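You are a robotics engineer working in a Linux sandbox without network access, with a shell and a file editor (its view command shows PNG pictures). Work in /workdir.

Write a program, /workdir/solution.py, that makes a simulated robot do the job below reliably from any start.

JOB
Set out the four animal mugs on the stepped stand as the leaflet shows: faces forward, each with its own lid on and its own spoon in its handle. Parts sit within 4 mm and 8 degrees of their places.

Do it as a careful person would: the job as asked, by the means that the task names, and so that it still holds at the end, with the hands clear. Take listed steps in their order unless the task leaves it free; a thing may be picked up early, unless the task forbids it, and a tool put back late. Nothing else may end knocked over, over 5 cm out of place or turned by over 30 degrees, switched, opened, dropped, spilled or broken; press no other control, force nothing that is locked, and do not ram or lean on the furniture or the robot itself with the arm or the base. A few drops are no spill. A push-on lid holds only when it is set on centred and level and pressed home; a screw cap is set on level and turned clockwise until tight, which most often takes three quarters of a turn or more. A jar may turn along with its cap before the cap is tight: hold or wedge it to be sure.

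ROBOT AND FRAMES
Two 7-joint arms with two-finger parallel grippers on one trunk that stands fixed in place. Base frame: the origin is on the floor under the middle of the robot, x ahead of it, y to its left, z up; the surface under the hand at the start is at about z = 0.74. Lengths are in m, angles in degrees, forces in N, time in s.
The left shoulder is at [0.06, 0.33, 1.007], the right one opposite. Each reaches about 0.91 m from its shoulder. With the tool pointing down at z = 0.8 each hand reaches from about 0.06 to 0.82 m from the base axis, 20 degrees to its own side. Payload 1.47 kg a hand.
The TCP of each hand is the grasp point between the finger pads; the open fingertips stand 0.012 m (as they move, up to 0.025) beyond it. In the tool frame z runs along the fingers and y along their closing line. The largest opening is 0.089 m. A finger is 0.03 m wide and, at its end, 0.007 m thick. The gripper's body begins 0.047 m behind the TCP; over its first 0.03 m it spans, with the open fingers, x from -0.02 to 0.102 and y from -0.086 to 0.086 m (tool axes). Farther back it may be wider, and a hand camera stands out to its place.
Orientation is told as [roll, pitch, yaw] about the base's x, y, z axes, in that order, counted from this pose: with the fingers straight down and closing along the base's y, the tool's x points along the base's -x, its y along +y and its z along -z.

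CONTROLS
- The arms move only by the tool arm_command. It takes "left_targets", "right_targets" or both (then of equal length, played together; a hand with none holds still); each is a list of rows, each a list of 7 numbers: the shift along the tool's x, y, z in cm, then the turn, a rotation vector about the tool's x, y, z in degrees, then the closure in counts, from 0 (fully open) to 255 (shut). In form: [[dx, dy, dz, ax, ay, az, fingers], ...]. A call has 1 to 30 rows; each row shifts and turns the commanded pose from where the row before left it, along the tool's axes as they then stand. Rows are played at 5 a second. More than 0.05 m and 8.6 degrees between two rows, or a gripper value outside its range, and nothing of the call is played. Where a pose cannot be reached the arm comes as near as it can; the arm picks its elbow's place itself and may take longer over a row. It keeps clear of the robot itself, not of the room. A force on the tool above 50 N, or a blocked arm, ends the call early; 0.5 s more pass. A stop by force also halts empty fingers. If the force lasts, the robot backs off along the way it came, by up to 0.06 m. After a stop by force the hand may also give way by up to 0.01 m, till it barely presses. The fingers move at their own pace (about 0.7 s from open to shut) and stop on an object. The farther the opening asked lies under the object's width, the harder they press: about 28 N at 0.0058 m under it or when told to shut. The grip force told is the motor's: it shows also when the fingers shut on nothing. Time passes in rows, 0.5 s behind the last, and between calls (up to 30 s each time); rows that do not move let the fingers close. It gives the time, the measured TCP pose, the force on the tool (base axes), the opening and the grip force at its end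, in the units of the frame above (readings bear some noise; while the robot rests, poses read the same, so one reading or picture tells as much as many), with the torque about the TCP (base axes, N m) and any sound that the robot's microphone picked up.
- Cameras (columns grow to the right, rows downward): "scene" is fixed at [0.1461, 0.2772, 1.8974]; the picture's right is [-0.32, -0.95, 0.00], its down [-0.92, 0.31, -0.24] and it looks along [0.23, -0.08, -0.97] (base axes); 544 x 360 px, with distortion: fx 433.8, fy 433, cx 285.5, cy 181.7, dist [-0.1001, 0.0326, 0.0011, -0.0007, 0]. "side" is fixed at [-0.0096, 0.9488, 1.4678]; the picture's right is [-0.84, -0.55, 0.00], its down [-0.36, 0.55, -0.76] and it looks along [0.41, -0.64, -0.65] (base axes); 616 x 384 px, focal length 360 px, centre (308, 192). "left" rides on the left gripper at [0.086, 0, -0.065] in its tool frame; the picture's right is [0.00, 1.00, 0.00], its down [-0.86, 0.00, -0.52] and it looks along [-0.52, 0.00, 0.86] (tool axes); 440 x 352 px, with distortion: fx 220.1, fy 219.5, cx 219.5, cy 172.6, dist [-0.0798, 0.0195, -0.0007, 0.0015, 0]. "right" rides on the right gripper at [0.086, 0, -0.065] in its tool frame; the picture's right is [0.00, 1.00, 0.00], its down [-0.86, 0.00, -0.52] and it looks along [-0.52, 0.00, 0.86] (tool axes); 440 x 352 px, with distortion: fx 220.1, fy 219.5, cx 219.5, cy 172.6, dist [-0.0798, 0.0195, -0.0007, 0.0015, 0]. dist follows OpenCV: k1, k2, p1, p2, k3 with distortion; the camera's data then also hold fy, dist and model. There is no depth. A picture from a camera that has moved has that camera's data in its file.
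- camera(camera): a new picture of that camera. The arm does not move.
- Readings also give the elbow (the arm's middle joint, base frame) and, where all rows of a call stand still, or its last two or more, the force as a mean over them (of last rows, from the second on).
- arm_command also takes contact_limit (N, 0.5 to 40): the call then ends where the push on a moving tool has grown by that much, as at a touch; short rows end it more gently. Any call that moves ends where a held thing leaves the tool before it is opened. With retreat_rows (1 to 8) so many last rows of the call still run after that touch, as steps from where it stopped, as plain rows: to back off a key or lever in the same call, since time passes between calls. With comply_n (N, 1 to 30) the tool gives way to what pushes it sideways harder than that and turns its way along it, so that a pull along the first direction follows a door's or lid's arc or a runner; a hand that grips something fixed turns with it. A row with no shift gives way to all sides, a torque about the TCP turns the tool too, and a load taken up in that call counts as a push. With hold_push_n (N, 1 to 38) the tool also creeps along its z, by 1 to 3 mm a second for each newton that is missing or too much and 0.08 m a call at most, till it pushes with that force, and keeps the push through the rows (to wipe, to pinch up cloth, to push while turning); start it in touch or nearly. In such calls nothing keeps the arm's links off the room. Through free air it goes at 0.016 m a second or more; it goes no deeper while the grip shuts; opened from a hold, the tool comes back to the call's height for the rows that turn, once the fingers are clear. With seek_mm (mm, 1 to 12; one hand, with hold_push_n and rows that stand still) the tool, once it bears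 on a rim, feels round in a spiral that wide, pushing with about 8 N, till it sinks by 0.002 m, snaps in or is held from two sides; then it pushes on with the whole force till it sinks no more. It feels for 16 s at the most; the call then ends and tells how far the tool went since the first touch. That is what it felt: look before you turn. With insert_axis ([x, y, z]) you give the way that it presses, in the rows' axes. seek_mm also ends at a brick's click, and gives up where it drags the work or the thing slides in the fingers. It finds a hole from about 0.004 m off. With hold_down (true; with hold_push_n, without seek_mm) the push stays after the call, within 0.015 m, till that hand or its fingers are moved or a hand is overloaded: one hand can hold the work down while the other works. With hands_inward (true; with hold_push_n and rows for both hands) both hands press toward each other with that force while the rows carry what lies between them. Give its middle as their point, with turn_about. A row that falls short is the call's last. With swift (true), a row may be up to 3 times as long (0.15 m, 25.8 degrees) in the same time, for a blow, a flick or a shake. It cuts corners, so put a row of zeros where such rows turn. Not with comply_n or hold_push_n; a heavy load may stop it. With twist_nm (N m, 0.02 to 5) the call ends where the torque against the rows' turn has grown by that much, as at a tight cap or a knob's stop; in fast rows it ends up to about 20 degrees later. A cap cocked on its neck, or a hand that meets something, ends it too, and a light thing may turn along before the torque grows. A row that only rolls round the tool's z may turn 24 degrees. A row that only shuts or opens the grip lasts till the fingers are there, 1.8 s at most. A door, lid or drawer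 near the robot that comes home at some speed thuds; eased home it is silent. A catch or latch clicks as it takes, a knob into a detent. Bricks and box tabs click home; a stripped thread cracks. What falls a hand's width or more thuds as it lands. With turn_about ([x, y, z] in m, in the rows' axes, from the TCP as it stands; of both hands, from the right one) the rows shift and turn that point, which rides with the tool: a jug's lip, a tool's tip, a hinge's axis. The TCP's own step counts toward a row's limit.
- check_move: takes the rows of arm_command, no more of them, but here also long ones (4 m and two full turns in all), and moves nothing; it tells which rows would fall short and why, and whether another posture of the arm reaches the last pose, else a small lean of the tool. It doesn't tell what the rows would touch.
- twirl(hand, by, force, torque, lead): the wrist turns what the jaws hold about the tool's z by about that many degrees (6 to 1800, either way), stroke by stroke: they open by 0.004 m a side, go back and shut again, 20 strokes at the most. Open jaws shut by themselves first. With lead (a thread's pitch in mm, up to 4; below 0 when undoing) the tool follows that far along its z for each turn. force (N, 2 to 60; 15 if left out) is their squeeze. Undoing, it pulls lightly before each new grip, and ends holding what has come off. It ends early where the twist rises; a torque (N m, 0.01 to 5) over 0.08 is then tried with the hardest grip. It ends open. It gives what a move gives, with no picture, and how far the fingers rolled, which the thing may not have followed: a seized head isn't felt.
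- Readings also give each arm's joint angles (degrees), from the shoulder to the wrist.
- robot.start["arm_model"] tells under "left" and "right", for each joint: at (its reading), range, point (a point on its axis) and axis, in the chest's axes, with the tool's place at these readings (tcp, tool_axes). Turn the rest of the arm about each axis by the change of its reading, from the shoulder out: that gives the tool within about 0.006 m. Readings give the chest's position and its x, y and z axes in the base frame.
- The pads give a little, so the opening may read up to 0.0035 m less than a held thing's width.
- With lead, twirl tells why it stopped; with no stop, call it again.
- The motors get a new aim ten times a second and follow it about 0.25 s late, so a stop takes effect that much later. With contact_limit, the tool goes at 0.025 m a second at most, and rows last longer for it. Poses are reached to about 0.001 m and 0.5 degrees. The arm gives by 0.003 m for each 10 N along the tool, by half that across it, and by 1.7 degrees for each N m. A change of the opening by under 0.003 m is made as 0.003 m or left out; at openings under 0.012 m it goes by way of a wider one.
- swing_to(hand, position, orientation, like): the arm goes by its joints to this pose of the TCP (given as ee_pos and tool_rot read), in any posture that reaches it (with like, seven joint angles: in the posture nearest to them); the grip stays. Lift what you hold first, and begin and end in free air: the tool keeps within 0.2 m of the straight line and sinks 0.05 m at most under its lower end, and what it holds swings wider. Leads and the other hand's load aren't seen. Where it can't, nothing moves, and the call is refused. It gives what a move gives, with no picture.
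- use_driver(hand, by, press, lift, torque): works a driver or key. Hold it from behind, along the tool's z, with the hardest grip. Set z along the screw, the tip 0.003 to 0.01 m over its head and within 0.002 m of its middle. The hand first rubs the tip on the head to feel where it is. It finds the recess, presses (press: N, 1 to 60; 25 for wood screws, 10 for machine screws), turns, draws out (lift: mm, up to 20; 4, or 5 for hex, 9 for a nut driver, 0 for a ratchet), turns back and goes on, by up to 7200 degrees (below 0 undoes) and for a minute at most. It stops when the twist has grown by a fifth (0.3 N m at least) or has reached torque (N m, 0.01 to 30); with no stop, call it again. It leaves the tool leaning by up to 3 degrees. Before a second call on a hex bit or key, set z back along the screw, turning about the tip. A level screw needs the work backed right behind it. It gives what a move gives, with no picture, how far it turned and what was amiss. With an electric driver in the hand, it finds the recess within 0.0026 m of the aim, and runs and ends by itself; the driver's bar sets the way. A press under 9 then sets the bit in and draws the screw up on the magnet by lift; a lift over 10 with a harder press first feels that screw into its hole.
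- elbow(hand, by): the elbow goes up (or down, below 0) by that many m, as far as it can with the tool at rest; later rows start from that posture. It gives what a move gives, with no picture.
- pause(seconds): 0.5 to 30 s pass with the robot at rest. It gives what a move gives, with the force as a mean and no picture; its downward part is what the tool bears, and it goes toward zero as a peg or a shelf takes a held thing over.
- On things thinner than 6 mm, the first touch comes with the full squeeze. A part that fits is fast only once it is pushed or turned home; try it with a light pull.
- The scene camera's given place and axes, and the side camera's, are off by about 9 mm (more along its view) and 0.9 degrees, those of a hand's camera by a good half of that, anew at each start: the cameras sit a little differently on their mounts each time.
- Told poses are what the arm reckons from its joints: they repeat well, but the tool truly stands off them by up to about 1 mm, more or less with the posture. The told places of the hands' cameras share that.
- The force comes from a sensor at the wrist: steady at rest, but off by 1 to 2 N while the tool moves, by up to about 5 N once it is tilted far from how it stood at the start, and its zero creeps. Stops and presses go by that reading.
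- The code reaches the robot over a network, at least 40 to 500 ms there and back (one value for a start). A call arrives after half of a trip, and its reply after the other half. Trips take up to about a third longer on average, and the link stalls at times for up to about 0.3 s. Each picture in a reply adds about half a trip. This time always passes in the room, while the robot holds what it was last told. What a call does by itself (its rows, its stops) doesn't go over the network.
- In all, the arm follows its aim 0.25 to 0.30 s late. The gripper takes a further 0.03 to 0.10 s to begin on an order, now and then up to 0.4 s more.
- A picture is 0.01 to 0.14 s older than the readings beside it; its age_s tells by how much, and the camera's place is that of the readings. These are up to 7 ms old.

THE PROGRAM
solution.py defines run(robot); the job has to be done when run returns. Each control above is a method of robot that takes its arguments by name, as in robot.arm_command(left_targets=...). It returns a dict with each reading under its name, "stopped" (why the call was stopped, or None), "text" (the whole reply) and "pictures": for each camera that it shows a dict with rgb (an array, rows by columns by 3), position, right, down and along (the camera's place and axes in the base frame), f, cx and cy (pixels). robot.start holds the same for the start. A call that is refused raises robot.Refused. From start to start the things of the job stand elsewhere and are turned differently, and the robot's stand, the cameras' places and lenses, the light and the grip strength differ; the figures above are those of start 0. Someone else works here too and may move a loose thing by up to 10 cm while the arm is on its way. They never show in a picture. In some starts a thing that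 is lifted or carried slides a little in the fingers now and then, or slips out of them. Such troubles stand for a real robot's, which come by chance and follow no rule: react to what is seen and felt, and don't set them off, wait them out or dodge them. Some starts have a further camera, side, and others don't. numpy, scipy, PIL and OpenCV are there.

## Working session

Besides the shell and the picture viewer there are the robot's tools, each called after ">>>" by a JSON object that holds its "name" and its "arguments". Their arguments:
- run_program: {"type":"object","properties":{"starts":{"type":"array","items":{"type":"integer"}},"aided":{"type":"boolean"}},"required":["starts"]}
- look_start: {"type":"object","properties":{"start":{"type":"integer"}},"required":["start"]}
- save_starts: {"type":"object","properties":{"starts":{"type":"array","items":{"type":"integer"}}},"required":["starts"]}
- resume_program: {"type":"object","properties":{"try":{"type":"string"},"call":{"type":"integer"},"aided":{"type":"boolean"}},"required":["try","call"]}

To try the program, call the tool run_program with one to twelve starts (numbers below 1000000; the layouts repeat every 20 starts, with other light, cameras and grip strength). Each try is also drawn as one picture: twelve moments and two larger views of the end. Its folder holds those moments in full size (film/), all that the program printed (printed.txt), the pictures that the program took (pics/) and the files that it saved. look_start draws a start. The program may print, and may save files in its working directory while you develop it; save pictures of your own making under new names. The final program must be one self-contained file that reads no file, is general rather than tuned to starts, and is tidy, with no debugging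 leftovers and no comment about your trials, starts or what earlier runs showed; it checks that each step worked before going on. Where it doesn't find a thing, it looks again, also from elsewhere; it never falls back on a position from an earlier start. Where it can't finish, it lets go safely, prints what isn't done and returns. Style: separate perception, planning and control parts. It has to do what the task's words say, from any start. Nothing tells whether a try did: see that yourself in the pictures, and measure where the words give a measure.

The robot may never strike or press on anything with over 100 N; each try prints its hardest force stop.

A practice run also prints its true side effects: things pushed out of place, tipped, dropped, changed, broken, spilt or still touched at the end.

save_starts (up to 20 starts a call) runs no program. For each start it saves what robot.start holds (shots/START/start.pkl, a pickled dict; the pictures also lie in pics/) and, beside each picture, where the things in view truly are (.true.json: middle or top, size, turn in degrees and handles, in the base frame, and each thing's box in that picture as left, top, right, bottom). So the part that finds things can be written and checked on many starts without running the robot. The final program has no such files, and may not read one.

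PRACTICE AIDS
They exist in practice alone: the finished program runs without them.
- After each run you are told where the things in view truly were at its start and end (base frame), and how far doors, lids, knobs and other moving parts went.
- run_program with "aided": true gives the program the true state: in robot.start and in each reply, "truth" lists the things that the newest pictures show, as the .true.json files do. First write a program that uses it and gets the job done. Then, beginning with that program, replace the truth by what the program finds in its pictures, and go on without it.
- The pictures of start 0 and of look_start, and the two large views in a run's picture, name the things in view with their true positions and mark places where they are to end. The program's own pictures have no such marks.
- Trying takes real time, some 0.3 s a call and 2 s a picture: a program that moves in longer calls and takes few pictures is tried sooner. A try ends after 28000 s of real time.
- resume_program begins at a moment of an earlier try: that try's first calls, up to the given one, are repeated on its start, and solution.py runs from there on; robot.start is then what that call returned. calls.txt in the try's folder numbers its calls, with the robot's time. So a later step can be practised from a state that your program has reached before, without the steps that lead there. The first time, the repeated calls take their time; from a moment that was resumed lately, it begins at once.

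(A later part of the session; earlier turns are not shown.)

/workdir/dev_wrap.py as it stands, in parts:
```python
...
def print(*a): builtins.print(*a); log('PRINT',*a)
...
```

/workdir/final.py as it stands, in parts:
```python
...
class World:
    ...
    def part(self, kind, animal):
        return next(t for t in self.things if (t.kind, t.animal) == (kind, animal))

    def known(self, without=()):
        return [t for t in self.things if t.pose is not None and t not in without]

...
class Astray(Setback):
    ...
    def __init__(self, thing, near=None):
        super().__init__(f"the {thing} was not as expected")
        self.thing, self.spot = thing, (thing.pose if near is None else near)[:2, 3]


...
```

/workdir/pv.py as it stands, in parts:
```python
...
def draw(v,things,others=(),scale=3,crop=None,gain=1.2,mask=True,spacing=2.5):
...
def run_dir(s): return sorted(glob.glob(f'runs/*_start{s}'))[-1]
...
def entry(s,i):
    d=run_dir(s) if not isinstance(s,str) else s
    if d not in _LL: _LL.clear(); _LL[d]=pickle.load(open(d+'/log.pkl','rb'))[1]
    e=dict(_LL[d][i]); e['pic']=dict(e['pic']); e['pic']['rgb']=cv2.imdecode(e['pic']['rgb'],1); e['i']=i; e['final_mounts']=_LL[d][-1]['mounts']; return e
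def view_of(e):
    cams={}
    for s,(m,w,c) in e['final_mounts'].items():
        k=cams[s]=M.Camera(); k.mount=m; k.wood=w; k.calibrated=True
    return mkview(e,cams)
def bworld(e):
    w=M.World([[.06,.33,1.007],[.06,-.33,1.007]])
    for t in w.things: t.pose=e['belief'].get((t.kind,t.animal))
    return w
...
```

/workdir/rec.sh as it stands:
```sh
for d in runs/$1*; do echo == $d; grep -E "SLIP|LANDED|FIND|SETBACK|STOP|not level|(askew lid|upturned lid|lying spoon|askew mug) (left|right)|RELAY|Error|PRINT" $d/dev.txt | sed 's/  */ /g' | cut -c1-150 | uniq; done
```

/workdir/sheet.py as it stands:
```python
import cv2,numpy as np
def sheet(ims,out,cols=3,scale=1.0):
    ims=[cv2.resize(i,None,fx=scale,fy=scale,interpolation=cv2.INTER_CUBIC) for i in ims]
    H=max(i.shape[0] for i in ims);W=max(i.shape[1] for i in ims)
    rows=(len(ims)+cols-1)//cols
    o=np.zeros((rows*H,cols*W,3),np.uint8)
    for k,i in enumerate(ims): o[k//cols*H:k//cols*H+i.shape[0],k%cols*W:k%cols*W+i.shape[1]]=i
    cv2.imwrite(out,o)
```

>>> {"name": "run_program", "arguments": {"starts": [460,461,462,463,464,465], "aided": true}}

```text
start 460: the program ran to its end; ended at 797 s after 380 calls; force stops 0; side effects: none; picture: runs/047_start460/film.png
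truly, at the start (base frame, m): stepped mug stand middle [0.39, 0.209, 0.773], turned -89.0 degrees; bunny mug middle [0.286, 0.487, 0.776], turned -118.0 degrees; bunny lid middle [0.303, -0.253, 0.762], turned 124.0 degrees; pink china spoon middle [0.489, -0.064, 0.803], turned -90.0 degrees; frog mug middle [0.587, 0.589, 0.776], turned 134.0 degrees; frog lid middle [0.262, -0.033, 0.758], turned -83.0 degrees; green china spoon middle [0.489, -0.168, 0.803], turned -90.0 degrees; fox mug middle [0.445, 0.481, 0.776], turned -123.0 degrees; fox lid middle [0.387, -0.134, 0.758], turned -82.0 degrees; orange china spoon middle [0.489, -0.116, 0.803], turned -90.0 degrees; koala mug middle [0.333, 0.696, 0.776], turned -18.0 degrees; koala lid middle [0.655, -0.025, 0.758], turned -176.0 degrees; grey china spoon middle [0.489, -0.012, 0.803], turned -90.0 degrees; spoon block middle [0.49, -0.09, 0.758], turned -90.0 degrees; mug display leaflet middle [0.734, 0.259, 0.873], turned -84.0 degrees
truly, at the end (base frame, m): stepped mug stand middle [0.39, 0.209, 0.773], turned -89.0 degrees; bunny mug middle [0.449, 0.288, 0.838], turned -89.0 degrees; bunny lid middle [0.303, -0.253, 0.762], turned 124.0 degrees; pink china spoon middle [0.489, -0.064, 0.803], turned -90.0 degrees; frog mug middle [0.452, 0.133, 0.838], turned -88.0 degrees; frog lid middle [0.262, -0.033, 0.758], turned -83.0 degrees; green china spoon middle [0.489, -0.168, 0.803], turned -90.0 degrees; fox mug middle [0.273, 0.376, 0.781], turned -98.0 degrees; fox lid middle [0.387, -0.134, 0.758], turned -82.0 degrees; orange china spoon middle [0.489, -0.116, 0.803], turned -90.0 degrees; koala mug middle [0.337, 0.13, 0.8], turned -89.0 degrees; koala lid middle [0.655, -0.025, 0.758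], turned -176.0 degrees; grey china spoon middle [0.489, -0.012, 0.803], turned -90.0 degrees; red glass pane middle [0.355, -0.645, 0.794], turned -90.0 degrees; red glass pane middle [0.355, -0.725, 0.794], turned -90.0 degrees; red glass pane middle [0.355, -0.805, 0.794], turned -90.0 degrees
Not in place: the fox mug (no way to take the fox askew mug)

start 461: the program ran to its end; ended at 1116 s after 499 calls; force stops 0; side effects: none; picture: runs/047_start461/film.png
truly, at the start (base frame, m): stepped mug stand middle [0.403, 0.19, 0.773], turned 4.0 degrees; bunny mug middle [0.291, 0.486, 0.776], turned -119.0 degrees; bunny lid middle [0.393, -0.208, 0.762], turned 0.0 degrees; pink china spoon middle [0.488, -0.04, 0.803], turned -93.0 degrees; frog mug middle [0.511, 0.625, 0.776], turned -161.0 degrees; frog lid middle [0.267, -0.025, 0.758], turned -90.0 degrees; green china spoon middle [0.483, -0.144, 0.803], turned -93.0 degrees; fox mug middle [0.547, 0.44, 0.776], turned 109.0 degrees; fox lid middle [0.579, -0.038, 0.758], turned -3.0 degrees; orange china spoon middle [0.485, -0.092, 0.803], turned -93.0 degrees; koala mug middle [0.315, 0.669, 0.776], turned -174.0 degrees; koala lid middle [0.386, -0.018, 0.758], turned -90.0 degrees; grey china spoon middle [0.491, 0.012, 0.803], turned -93.0 degrees; spoon block middle [0.488, -0.066, 0.758], turned -93.0 degrees; mug display leaflet middle [0.737, 0.11, 0.873], turned -90.0 degrees
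truly, at the end (base frame, m): stepped mug stand middle [0.403, 0.19, 0.773], turned 4.0 degrees; bunny mug middle [0.321, 0.244, 0.838], turned 4.0 degrees; bunny lid middle [0.393, -0.208, 0.762], turned 0.0 degrees; pink china spoon middle [0.488, -0.04, 0.803], turned -93.0 degrees; frog mug middle [0.471, 0.412, 0.784], turned 43.0 degrees; frog lid middle [0.267, -0.025, 0.758], turned -90.0 degrees; green china spoon middle [0.483, -0.144, 0.803], turned -93.0 degrees; fox mug middle [0.552, 0.453, 0.776], turned 110.0 degrees; fox lid middle [0.579, -0.038, 0.758], turned -3.0 degrees; orange china spoon middle [0.485, -0.092, 0.803], turned -93.0 degrees; koala mug middle [0.551, 0.371, 0.79], turned 78.0 degrees; koala lid middle [0.386, -0.018, 0.758], turned -90.0 degrees; grey china spoon middle [0.491, 0.012, 0.803], turned -93.0 degrees; red glass pane middle [0.355, -0.645, 0.794], turned -90.0 degrees; red glass pane middle [0.355, -0.725, 0.794], turned -90.0 degrees; teal glass pane middle [0.455, -0.645, 0.794], turned -90.0 degrees
solution.py:2143: UserWarning: Gimbal lock detected. Setting third angle to zero since it is not possible to uniquely determine all angles.
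  transfer = self.planner.transfer(part, goals, handicaps)
Not in place: the frog mug (no way to take the frog askew mug)
Not in place: the koala mug (no way to take the koala askew mug)
Not in place: the fox mug (no way to take the fox mug)

start 462: the program ran to its end; ended at 2815 s after 1203 calls; force stops 0; side effects: none; picture: runs/047_start462/film.png
truly, at the start (base frame, m): stepped mug stand middle [0.377, 0.2, 0.773], turned -92.0 degrees; bunny mug middle [0.307, 0.455, 0.776], turned -7.0 degrees; bunny lid middle [0.403, -0.236, 0.762], turned -95.0 degrees; pink china spoon middle [0.546, -0.092, 0.803], turned -82.0 degrees; frog mug middle [0.455, 0.688, 0.776], turned -66.0 degrees; frog lid middle [0.28, -0.033, 0.758], turned -92.0 degrees; green china spoon middle [0.56, -0.195, 0.803], turned -82.0 degrees; fox mug middle [0.452, 0.469, 0.776], turned -110.0 degrees; fox lid middle [0.39, -0.125, 0.758], turned -117.0 degrees; orange china spoon middle [0.553, -0.144, 0.803], turned -82.0 degrees; koala mug middle [0.301, 0.628, 0.776], turned 108.0 degrees; koala lid middle [0.581, 0.08, 0.758], turned -161.0 degrees; grey china spoon middle [0.539, -0.041, 0.803], turned -82.0 degrees; spoon block middle [0.551, -0.118, 0.758], turned -82.0 degrees
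truly, at the end (base frame, m): stepped mug stand middle [0.377, 0.2, 0.773], turned -92.0 degrees; bunny mug middle [0.385, 0.455, 0.79], turned 33.0 degrees; bunny lid middle [0.403, -0.236, 0.762], turned -95.0 degrees; pink china spoon middle [0.546, -0.092, 0.803], turned -82.0 degrees; frog mug middle [0.434, 0.12, 0.838], turned -92.0 degrees; frog lid middle [0.28, -0.033, 0.758], turned -92.0 degrees; green china spoon middle [0.56, -0.195, 0.803], turned -82.0 degrees; fox mug middle [0.324, 0.279, 0.8], turned -93.0 degrees; fox lid middle [0.39, -0.125, 0.758], turned -117.0 degrees; orange china spoon middle [0.553, -0.144, 0.803], turned -82.0 degrees; koala mug middle [0.32, 0.124, 0.8], turned -92.0 degrees; koala lid middle [0.581, 0.08, 0.758], turned -161.0 degrees; grey china spoon middle [0.539, -0.041, 0.803], turned -82.0 degrees; red glass pane middle [0.355, -0.645, 0.794], turned -90.0 degrees; red glass pane middle [0.355, -0.725, 0.794], turned -90.0 degrees; red glass pane middle [0.355, -0.805, 0.794], turned -90.0 degrees
Not in place: the bunny mug (the fingers did not come around the bunny askew mug)

start 463: the program ran to its end; ended at 1097 s after 489 calls; force stops 0; side effects: none; picture: runs/047_start463/film.png
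truly, at the start (base frame, m): stepped mug stand middle [0.385, 0.16, 0.773], turned -90.0 degrees; bunny mug middle [0.273, 0.386, 0.776], turned -94.0 degrees; bunny lid middle [0.573, 0.027, 0.762], turned -43.0 degrees; pink china spoon middle [0.452, -0.098, 0.803], turned -101.0 degrees; frog mug middle [0.444, 0.543, 0.776], turned -53.0 degrees; frog lid middle [0.323, -0.111, 0.758], turned -35.0 degrees; green china spoon middle [0.432, -0.2, 0.803], turned -101.0 degrees; fox mug middle [0.583, 0.392, 0.776], turned 39.0 degrees; fox lid middle [0.563, -0.089, 0.758], turned -5.0 degrees; orange china spoon middle [0.442, -0.149, 0.803], turned -101.0 degrees; koala mug middle [0.295, 0.539, 0.776], turned 64.0 degrees; koala lid middle [0.298, -0.252, 0.758], turned -117.0 degrees; grey china spoon middle [0.461, -0.047, 0.803], turned -101.0 degrees; spoon block middle [0.448, -0.123, 0.758], turned -101.0 degrees; mug display leaflet middle [0.754, 0.071, 0.873], turned -92.0 degrees
truly, at the end (base frame, m): stepped mug stand middle [0.385, 0.16, 0.773], turned -90.0 degrees; bunny mug middle [0.445, 0.238, 0.838], turned -91.0 degrees; bunny lid middle [0.573, 0.027, 0.762], turned -43.0 degrees; pink china spoon middle [0.452, -0.098, 0.803], turned -101.0 degrees; frog mug middle [0.446, 0.083, 0.838], turned -90.0 degrees; frog lid middle [0.323, -0.111, 0.758], turned -35.0 degrees; green china spoon middle [0.432, -0.2, 0.803], turned -101.0 degrees; fox mug middle [0.33, 0.238, 0.8], turned -90.0 degrees; fox lid middle [0.563, -0.089, 0.758], turned -5.0 degrees; orange china spoon middle [0.442, -0.149, 0.803], turned -101.0 degrees; koala mug middle [0.331, 0.083, 0.8], turned -90.0 degrees; koala lid middle [0.298, -0.252, 0.758],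 turned -117.0 degrees; grey china spoon middle [0.461, -0.047, 0.803], turned -101.0 degrees; red glass pane middle [0.355, -0.695, 0.794], turned -90.0 degrees; red glass pane middle [0.355, -0.775, 0.794], turned -90.0 degrees; teal glass pane middle [0.455, -0.695, 0.794], turned -90.0 degrees
All parts are in their places.

start 464: the program ran to its end; ended at 1043 s after 506 calls; force stops 0; side effects: none; picture: runs/047_start464/film.png
truly, at the start (base frame, m): stepped mug stand middle [0.448, 0.254, 0.773], turned -92.0 degrees; bunny mug middle [0.309, 0.503, 0.776], turned -129.0 degrees; bunny lid middle [0.399, -0.205, 0.762], turned 112.0 degrees; pink china spoon middle [0.516, -0.041, 0.803], turned -73.0 degrees; frog mug middle [0.509, 0.65, 0.776], turned -57.0 degrees; frog lid middle [0.252, 0.006, 0.758], turned -94.0 degrees; green china spoon middle [0.546, -0.141, 0.803], turned -73.0 degrees; fox mug middle [0.497, 0.498, 0.776], turned 7.0 degrees; fox lid middle [0.266, -0.13, 0.758], turned -172.0 degrees; orange china spoon middle [0.531, -0.091, 0.803], turned -73.0 degrees; koala mug middle [0.293, 0.694, 0.776], turned -76.0 degrees; koala lid middle [0.373, 0.004, 0.758], turned -76.0 degrees; grey china spoon middle [0.501, 0.009, 0.803], turned -73.0 degrees; spoon block middle [0.525, -0.066, 0.758], turned -73.0 degrees; mug display leaflet middle [0.732, 0.278, 0.873], turned -84.0 degrees
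truly, at the end (base frame, m): stepped mug stand middle [0.448, 0.254, 0.773], turned -92.0 degrees; bunny mug middle [0.511, 0.329, 0.838], turned -93.0 degrees; bunny lid middle [0.399, -0.205, 0.762], turned 112.0 degrees; pink china spoon middle [0.516, -0.041, 0.803], turned -73.0 degrees; frog mug middle [0.506, 0.174, 0.838], turned -92.0 degrees; frog lid middle [0.252, 0.006, 0.758], turned -94.0 degrees; green china spoon middle [0.546, -0.141, 0.803], turned -73.0 degrees; fox mug middle [0.397, 0.335, 0.8], turned -93.0 degrees; fox lid middle [0.266, -0.13, 0.758], turned -172.0 degrees; orange china spoon middle [0.531, -0.091, 0.803], turned -73.0 degrees; koala mug middle [0.391, 0.179, 0.8], turned -93.0 degrees; koala lid middle [0.373, 0.004, 0.758], turned -76.0 degrees; grey china spoon middle [0.501, 0.009, 0.803], turned -73.0 degrees; red glass pane middle [0.355, -0.675, 0.794], turned -90.0 degrees; red glass pane middle [0.355, -0.595, 0.794], turned -90.0 degrees; red glass pane middle [0.355, -0.755, 0.794], turned -90.0 degrees
All parts are in their places.

start 465: the program ran to its end; ended at 478 s after 283 calls; force stops 0; side effects: none; picture: runs/047_start465/film.png
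truly, at the start (base frame, m): stepped mug stand middle [0.526, 0.309, 0.773], turned -174.0 degrees; bunny mug middle [0.454, 0.548, 0.776], turned -26.0 degrees; bunny lid middle [0.562, -0.203, 0.762], turned -110.0 degrees; pink china spoon middle [0.543, 0.067, 0.803], turned -90.0 degrees; frog mug middle [0.523, 0.761, 0.776], turned 151.0 degrees; frog lid middle [0.447, 0.069, 0.758], turned -158.0 degrees; green china spoon middle [0.544, -0.037, 0.803], turned -90.0 degrees; fox mug middle [0.623, 0.543, 0.776], turned -55.0 degrees; fox lid middle [0.394, -0.068, 0.758], turned -20.0 degrees; orange china spoon middle [0.544, 0.015, 0.803], turned -90.0 degrees; koala mug middle [0.376, 0.715, 0.776], turned -116.0 degrees; koala lid middle [0.697, 0.049, 0.758], turned 91.0 degrees; grey china spoon middle [0.543, 0.119, 0.803], turned -90.0 degrees; spoon block middle [0.545, 0.041, 0.758], turned -90.0 degrees
truly, at the end (base frame, m): stepped mug stand middle [0.526, 0.309, 0.773], turned -174.0 degrees; bunny mug middle [0.61, 0.258, 0.838], turned -174.0 degrees; bunny lid middle [0.562, -0.203, 0.762], turned -110.0 degrees; pink china spoon middle [0.543, 0.067, 0.803], turned -90.0 degrees; frog mug middle [0.456, 0.241, 0.838], turned -173.0 degrees; frog lid middle [0.447, 0.069, 0.758], turned -158.0 degrees; green china spoon middle [0.544, -0.037, 0.803], turned -90.0 degrees; fox mug middle [0.598, 0.372, 0.8], turned -174.0 degrees; fox lid middle [0.394, -0.068, 0.758], turned -20.0 degrees; orange china spoon middle [0.544, 0.015, 0.803], turned -90.0 degrees; koala mug middle [0.443, 0.354, 0.8], turned -174.0 degrees; koala lid middle [0.697, 0.049, 0.758], turned 91.0 degrees; grey china spoon middle [0.543, 0.119, 0.803],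 turned -90.0 degrees; red glass pane middle [0.455, -0.625, 0.794], turned -90.0 degrees; red glass pane middle [0.455, -0.545, 0.794], turned -90.0 degrees
All parts are in their places.
```

```bash
cd /workdir; for s in 460 461 463 464 465; do bash rec.sh 047_start$s | grep -v "^PRINT\|FIND_AGAIN" | sed 's/grasp\[[^]]*\] w0.074//; s/askew mug/am/g; s/the fingers did not come around/NOTAROUND/; s/was not as expected/astray/' | cut -c1-125 | head -19; done
```

```text
== runs/047_start460
SLIP bunny mug n107 p24 [442.4 330. 901.5]
 STOP 108 bunny_mug:move/set_down stopped (left hand): the held thing left the tool; the commanded pose is now the measured o
 SETBACK move n113 p24: the bunny mug astray
 n120 p26 FAIL not level bunny mug err[-2.7 -0.4 -4. 0.6]
 n123 p27 FAIL not level bunny mug err[-0.6 -1.6 -4. 1.8]
 n126 p28 FAIL not level bunny mug err[-0.7 -1.5 -4. 1.7]
 n139 p32 FIND_LOOSE bunny mug at[508. 296. 800.] bunny am dc[0.1 0.4 0.2] dh[ 0.5 0.4 -2.8] tilt0
LANDED [('bunny mug', [0.481, 0.285, 0.842], 0)]
bunny am left  cost0.0 t 258.9
 SETBACK move n158 p36: the bunny mug astray
SLIP fox mug n222 p50 [372.6 338.5 967. ]
 SETBACK move n229 p50: the fox mug astray
 n255 p58 FIND_LOOSE fox mug at[292. 376. 792.] fox am dc[-0.2 0.7 -0.4] dh[3.6 0. 0.3] tilt91
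LANDED [('fox mug', [0.273, 0.376, 0.781], 91)]
 SETBACK move n255 p58: no way to take the fox am
 n306 p70 FIND_LOOSE fox mug at[292. 400. 768.] fox am dc[-0.2 0.6 0.2] dh[3.5 0. 1. ] tilt91
 SETBACK move n306 p70: no way to take the fox am
 n357 p82 FIND_LOOSE fox mug at[292. 400. 768.] fox am dc[-0.3 0.6 -0.2] dh[3.4 0. 0.6] tilt91
== runs/047_start461
SLIP frog mug n87 p19 [515.2 356.4 909.8]
 SETBACK move n95 p19: the frog mug astray
 n122 p27 FIND_LOOSE frog mug at[476. 400. 768.] frog am dc[-0.7 -0.2 0.2] dh[ 1. -2.5 0.5] tilt91
LANDED [('frog mug', [0.473, 0.416, 0.788], 91)]
 SETBACK move n122 p27: no way to take the frog am
SLIP bunny mug n135 p29 [329.8 341.7 895.7]
 SETBACK move n139 p29: the bunny mug astray
 n167 p37 FIND_LOOSE bunny mug at[348. 448. 768.] bunny am dc[-0.9 -0.1 0.2] dh[ 1.9 -2.3 -0. ] tilt91
LANDED [('bunny mug', [0.363, 0.462, 0.769], 91)]
bunny am left  cost23.5 t 340.5
 SETBACK move n188 p41: the bunny mug astray
 SETBACK move n200 p44: the bunny mug astray
 SETBACK move n213 p47: the bunny mug astray
 n242 p55 FIND_LOOSE bunny mug at[436. 568. 752.] bunny am dc[-0.6 -0.3 -0.4] dh[-3.1 1.3 -1. ] tilt91
bunny am left  cost4.9 t 496.6
 SETBACK move n261 p59: the bunny mug astray
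 STOP 275 bunny_mug:move/reach_for stopped in row 2 (left hand): the force on the tool changed by as much as was asked; the c
 SETBACK move n279 p63: the bunny mug astray
== runs/047_start463
 STOP 85 frog_mug:move/set_down stopped in row 1 (left hand): the held thing left the tool; the commanded pose is now the mea
SLIP frog mug n85 p19 [454.9 119.1 890.9]
 SETBACK move n91 p19: the frog mug astray
 n98 p21 FAIL not level frog mug err[-2.3 -0.3 -4. -1.2]
 n101 p22 FAIL not level frog mug err[-2. -0.7 -4. -0.8]
 n104 p23 FAIL not level frog mug err[-1.5 -0.6 -4. -0.7]
 n117 p27 FIND_LOOSE frog mug at[396. 88. 808.] frog am dc[ 0. 0.4 -0. ] dh[ 0.2 0.2 -3. ] tilt0
LANDED [('frog mug', [0.409, 0.078, 0.842], 0)]
frog am left  cost0.0 t 261.1
 SETBACK move n136 p31: the frog mug astray
SLIP bunny mug n176 p40 [407.2 316.4 906.4]
 SETBACK move n183 p40: the bunny mug astray
 n209 p48 FIND_LOOSE bunny mug at[388. 456. 768.] bunny am dc[-0.3 0.5 -1.2] dh[-0.2 0.3 1.8] tilt180
LANDED [('bunny mug', [0.4, 0.49, 0.776], 180)]
bunny am left  cost23.1 t 464.2
 SETBACK move n229 p52: the bunny mug astray
 n257 p60 FIND_LOOSE bunny mug at[468. 560. 768.] bunny am dc[-0.4 1.3 -0.6] dh[-0.4 -2.4 -0.8] tilt91
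bunny am left  cost4.5 t 581.4
== runs/047_start464
SLIP frog mug n85 p19 [524.3 229.6 893.2]
SLIP bunny mug n109 p24 [407.8 470.3 899. ]
 SETBACK move n116 p24: the bunny mug astray
LANDED [('bunny mug', [0.399, 0.457, 0.778], 2)]
SLIP koala mug n163 p34 [436.6 508.8 926.1]
 SETBACK move n170 p34: the koala mug astray
 n200 p42 FIND_LOOSE koala mug at[188. 192. 768.] no
 n213 p46 FIND_LOOSE koala mug at[ 204. -136. 808.] koala am dc[ -79.7 -797.7 -36.2] dh[ -74.1 -779.6 -79.2] tilt0
LANDED [('koala mug', [0.204, 0.663, 0.776], 0)]
 SETBACK move n213 p46: no way to take the koala am
SLIP fox mug n229 p48 [424.5 384.9 967.7]
 SETBACK move n236 p48: the fox mug astray
 n265 p56 FIND_LOOSE fox mug at[348. 528. 768.] no
 n278 p60 FIND_LOOSE fox mug at[292. 496. 752.] fox am dc[-0. 0.7 0.3] dh[ 0.8 -2.4 0.1] tilt91
LANDED [('fox mug', [0.323, 0.507, 0.769], 91)]
fox am left  cost3.5 t 558.3
 SETBACK move n298 p64: the fox mug astray
 SETBACK move n328 p71: no way to take the koala am
== runs/047_start465
SLIP frog mug n87 p19 [528.9 313.5 917.3]
 SETBACK move n91 p19: the frog mug astray
 n117 p27 FIND_LOOSE frog mug at[460. 376. 792.] frog am dc[-0.4 -1.1 -1.3] dh[ 0.7 -4.1 -1.4] tilt84
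LANDED [('frog mug', [0.442, 0.372, 0.795], 84)]
frog am left  cost3.7 t 212.8
 SETBACK move n138 p31: the frog mug astray
SLIP fox mug n222 p51 [622.2 483.3 846.1]
 SETBACK move n230 p51: the fox mug astray
LANDED [('fox mug', [0.629, 0.49, 0.776], 0)]
```

```bash
cd /workdir && grep -n "askew\|SLIP\|LANDED\|STOP" runs/047_start462/dev.txt | sed 's/  */ /g; s/askew mug/am/g' | cut -c1-170 | sed -n 1,26p
```

```text
44:SLIP bunny mug n117 p27 [382.9 389.1 887.7]
53: n151 p35 FIND_LOOSE bunny mug at[380. 488. 768.] bunny am dc[-0.4 0.3 0.2] dh[ 1.7 -2.2 0.5] tilt91
56:LANDED [('bunny mug', [0.392, 0.46, 0.789], 91)]
57: SETBACK move n151 p35: no way to take the bunny am
61:SLIP koala mug n164 p37 [398.3 286.6 950.3]
72: n225 p53 FIND_LOOSE koala mug at[340. 288. 776.] koala am dc[1.3 1.3 0.9] dh[ 5.4 3.3 -0.1] tilt91
74:LANDED [('koala mug', [0.327, 0.206, 0.794], 91)]
75:koala am left grasp[180. -75. 130.] w0.074 cost23.8 t 496.3
76: n228 p54 measure koala am ok m0.63 d[ 1.3 -0.6 -7.6] dc[-0.5 1.4 -1.4] dh[ 1.3 5.5 -7.7] tilt91
77: n231 p55 measure koala am ok m0.50 d[-0.1 -0.2 7.7] dc[-0.2 0.4 0.2] dh[ 2.9 2. -0.8] tilt91
78: SETBACK move n233 p55: the fingers did not come around the koala am
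79:koala am left grasp[180. -75. 130.] w0.074 cost24.4 t 531.7
80: n236 p56 measure koala am ok m0.61 d[ 0.3 -0.1 0.4] dc[-0.2 0.3 0.6] dh[2.6 1.6 0.1] tilt91
81: n239 p57 measure koala am ok m0.53 d[-0.9 -1. 0. ] dc[ 0. 0.4 -0.1] dh[ 4.2 2.2 -0.6] tilt91
82: n245 p58 held koala am m0.41 d[-0.5 0.1 -0.1 1. 0.2 0.3] togoal dc[-0.2 0.6 -0.6] dh[ 3.5 -2.1 -0.1] tilt89
83: n249 p59 held koala am m0.55 d[ 0.2 0.4 -0.1 0.1 -0.2 -0.1] togoal dc[-0.1 1.2 -0.5] dh[ 3.2 -2.3 -0.1] tilt88
91: n280 p67 FIND_LOOSE koala mug at[396. 640. 768.] koala am dc[-5.4 3.6 0.1] dh[-0.5 1.6 -0.4] tilt91
93:koala am left grasp[ 0. 60. -130.] w0.074 cost5.8 t 636.1
94: n284 p68 measure koala am FAIL m0.24 d[-0. -0. -0.] dc[-5.4 3.6 0.1] dh[-0.5 1.6 -0.4] tilt91
95: SETBACK move n284 p68: the koala am was not as expected
96: n293 p70 measure koala am ok m0.53 d[ 1.4 -2.3 -0.1] dc[-5.3 2.8 0.7] dh[1. 0.1 0.1] tilt91
98: n293 p70 FIND_AGAIN koala am d[ 1.4 -2.3 -0.1 -2.3 -1.9 -0.1] dc[-5.3 2.8 0.7] dh[1. 0.1 0.1] tilt91
99:koala am left grasp[ 0. 60. -130.] w0.074 cost8.9 t 680.1
100: n296 p71 measure koala am FAIL m0.26 d[0. 0. 0.] dc[-5.3 2.8 0.7] dh[1. 0.1 0.1] tilt91
101: SETBACK move n296 p71: the koala am was not as expected
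102: n305 p73 measure koala am ok m0.53 d[ 0.5 -1. 0.5] dc[-5.5 2.7 0.9] dh[ 1.3 0. -0.2] tilt91
```

```bash
cd /workdir && cat > t_x.py <<'EOF'
from pv import *
from sheet import sheet
ims=[]
for s,p,a in ((460,58,'fox'),(461,27,'frog'),(462,35,'bunny'),(464,46,'koala')):
    d=run_dir(s); w=bworld(entry(d,p+1)); t=w.part('askew mug',a)
    for i in (p-2,p):
        v=view_of(entry(d,i)); ims.append(draw(v,[t],w.known(),scale=1,mask=False))
d=run_dir(462); w=bworld(entry(d,68)); t=w.part('askew mug','koala')
for i in (66,68): ims.append(draw(view_of(entry(d,i)),[t],w.known(),scale=1,mask=False))
L=[l for l in open(d+'/dev.txt') if 'bunny askew' in l or 'STOP' in l]
print(''.join(re.sub(' +',' ',l)[:150].rstrip()+'\n' for l in L[3:11]) if (re:=__import__('re')) else '')
sheet(ims,'v/x.png',4,0.8)
EOF
python t_x.py
```

```text
 STOP 350 fox_mug:move/put_back stopped in row 12 (left hand): the force on the tool changed by as much as was asked; the commanded pose now lies on t
 STOP 373 fox_mug:move/put_back stopped in row 12 (left hand): the force on the tool changed by as much as was asked; the commanded pose now lies on t
 STOP 396 fox_mug:move/put_back stopped in row 12 (left hand): the force on the tool changed by as much as was asked; the commanded pose now lies on t
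 STOP 419 fox_mug:move/put_back stopped in row 12 (left hand): the force on the tool changed by as much as was asked; the commanded pose now lies on t
 STOP 442 fox_mug:move/put_back stopped in row 12 (left hand): the force on the tool changed by as much as was asked; the commanded pose now lies on t
 SETBACK move n455 p100: no way to take the bunny askew mug
 STOP 537 fox_mug:move/put_back stopped in row 12 (left hand): the force on the tool changed by as much as was asked; the commanded pose now lies on t
 STOP 560 fox_mug:move/put_back stopped in row 12 (left hand): the force on the tool changed by as much as was asked; the commanded pose now lies on t
```

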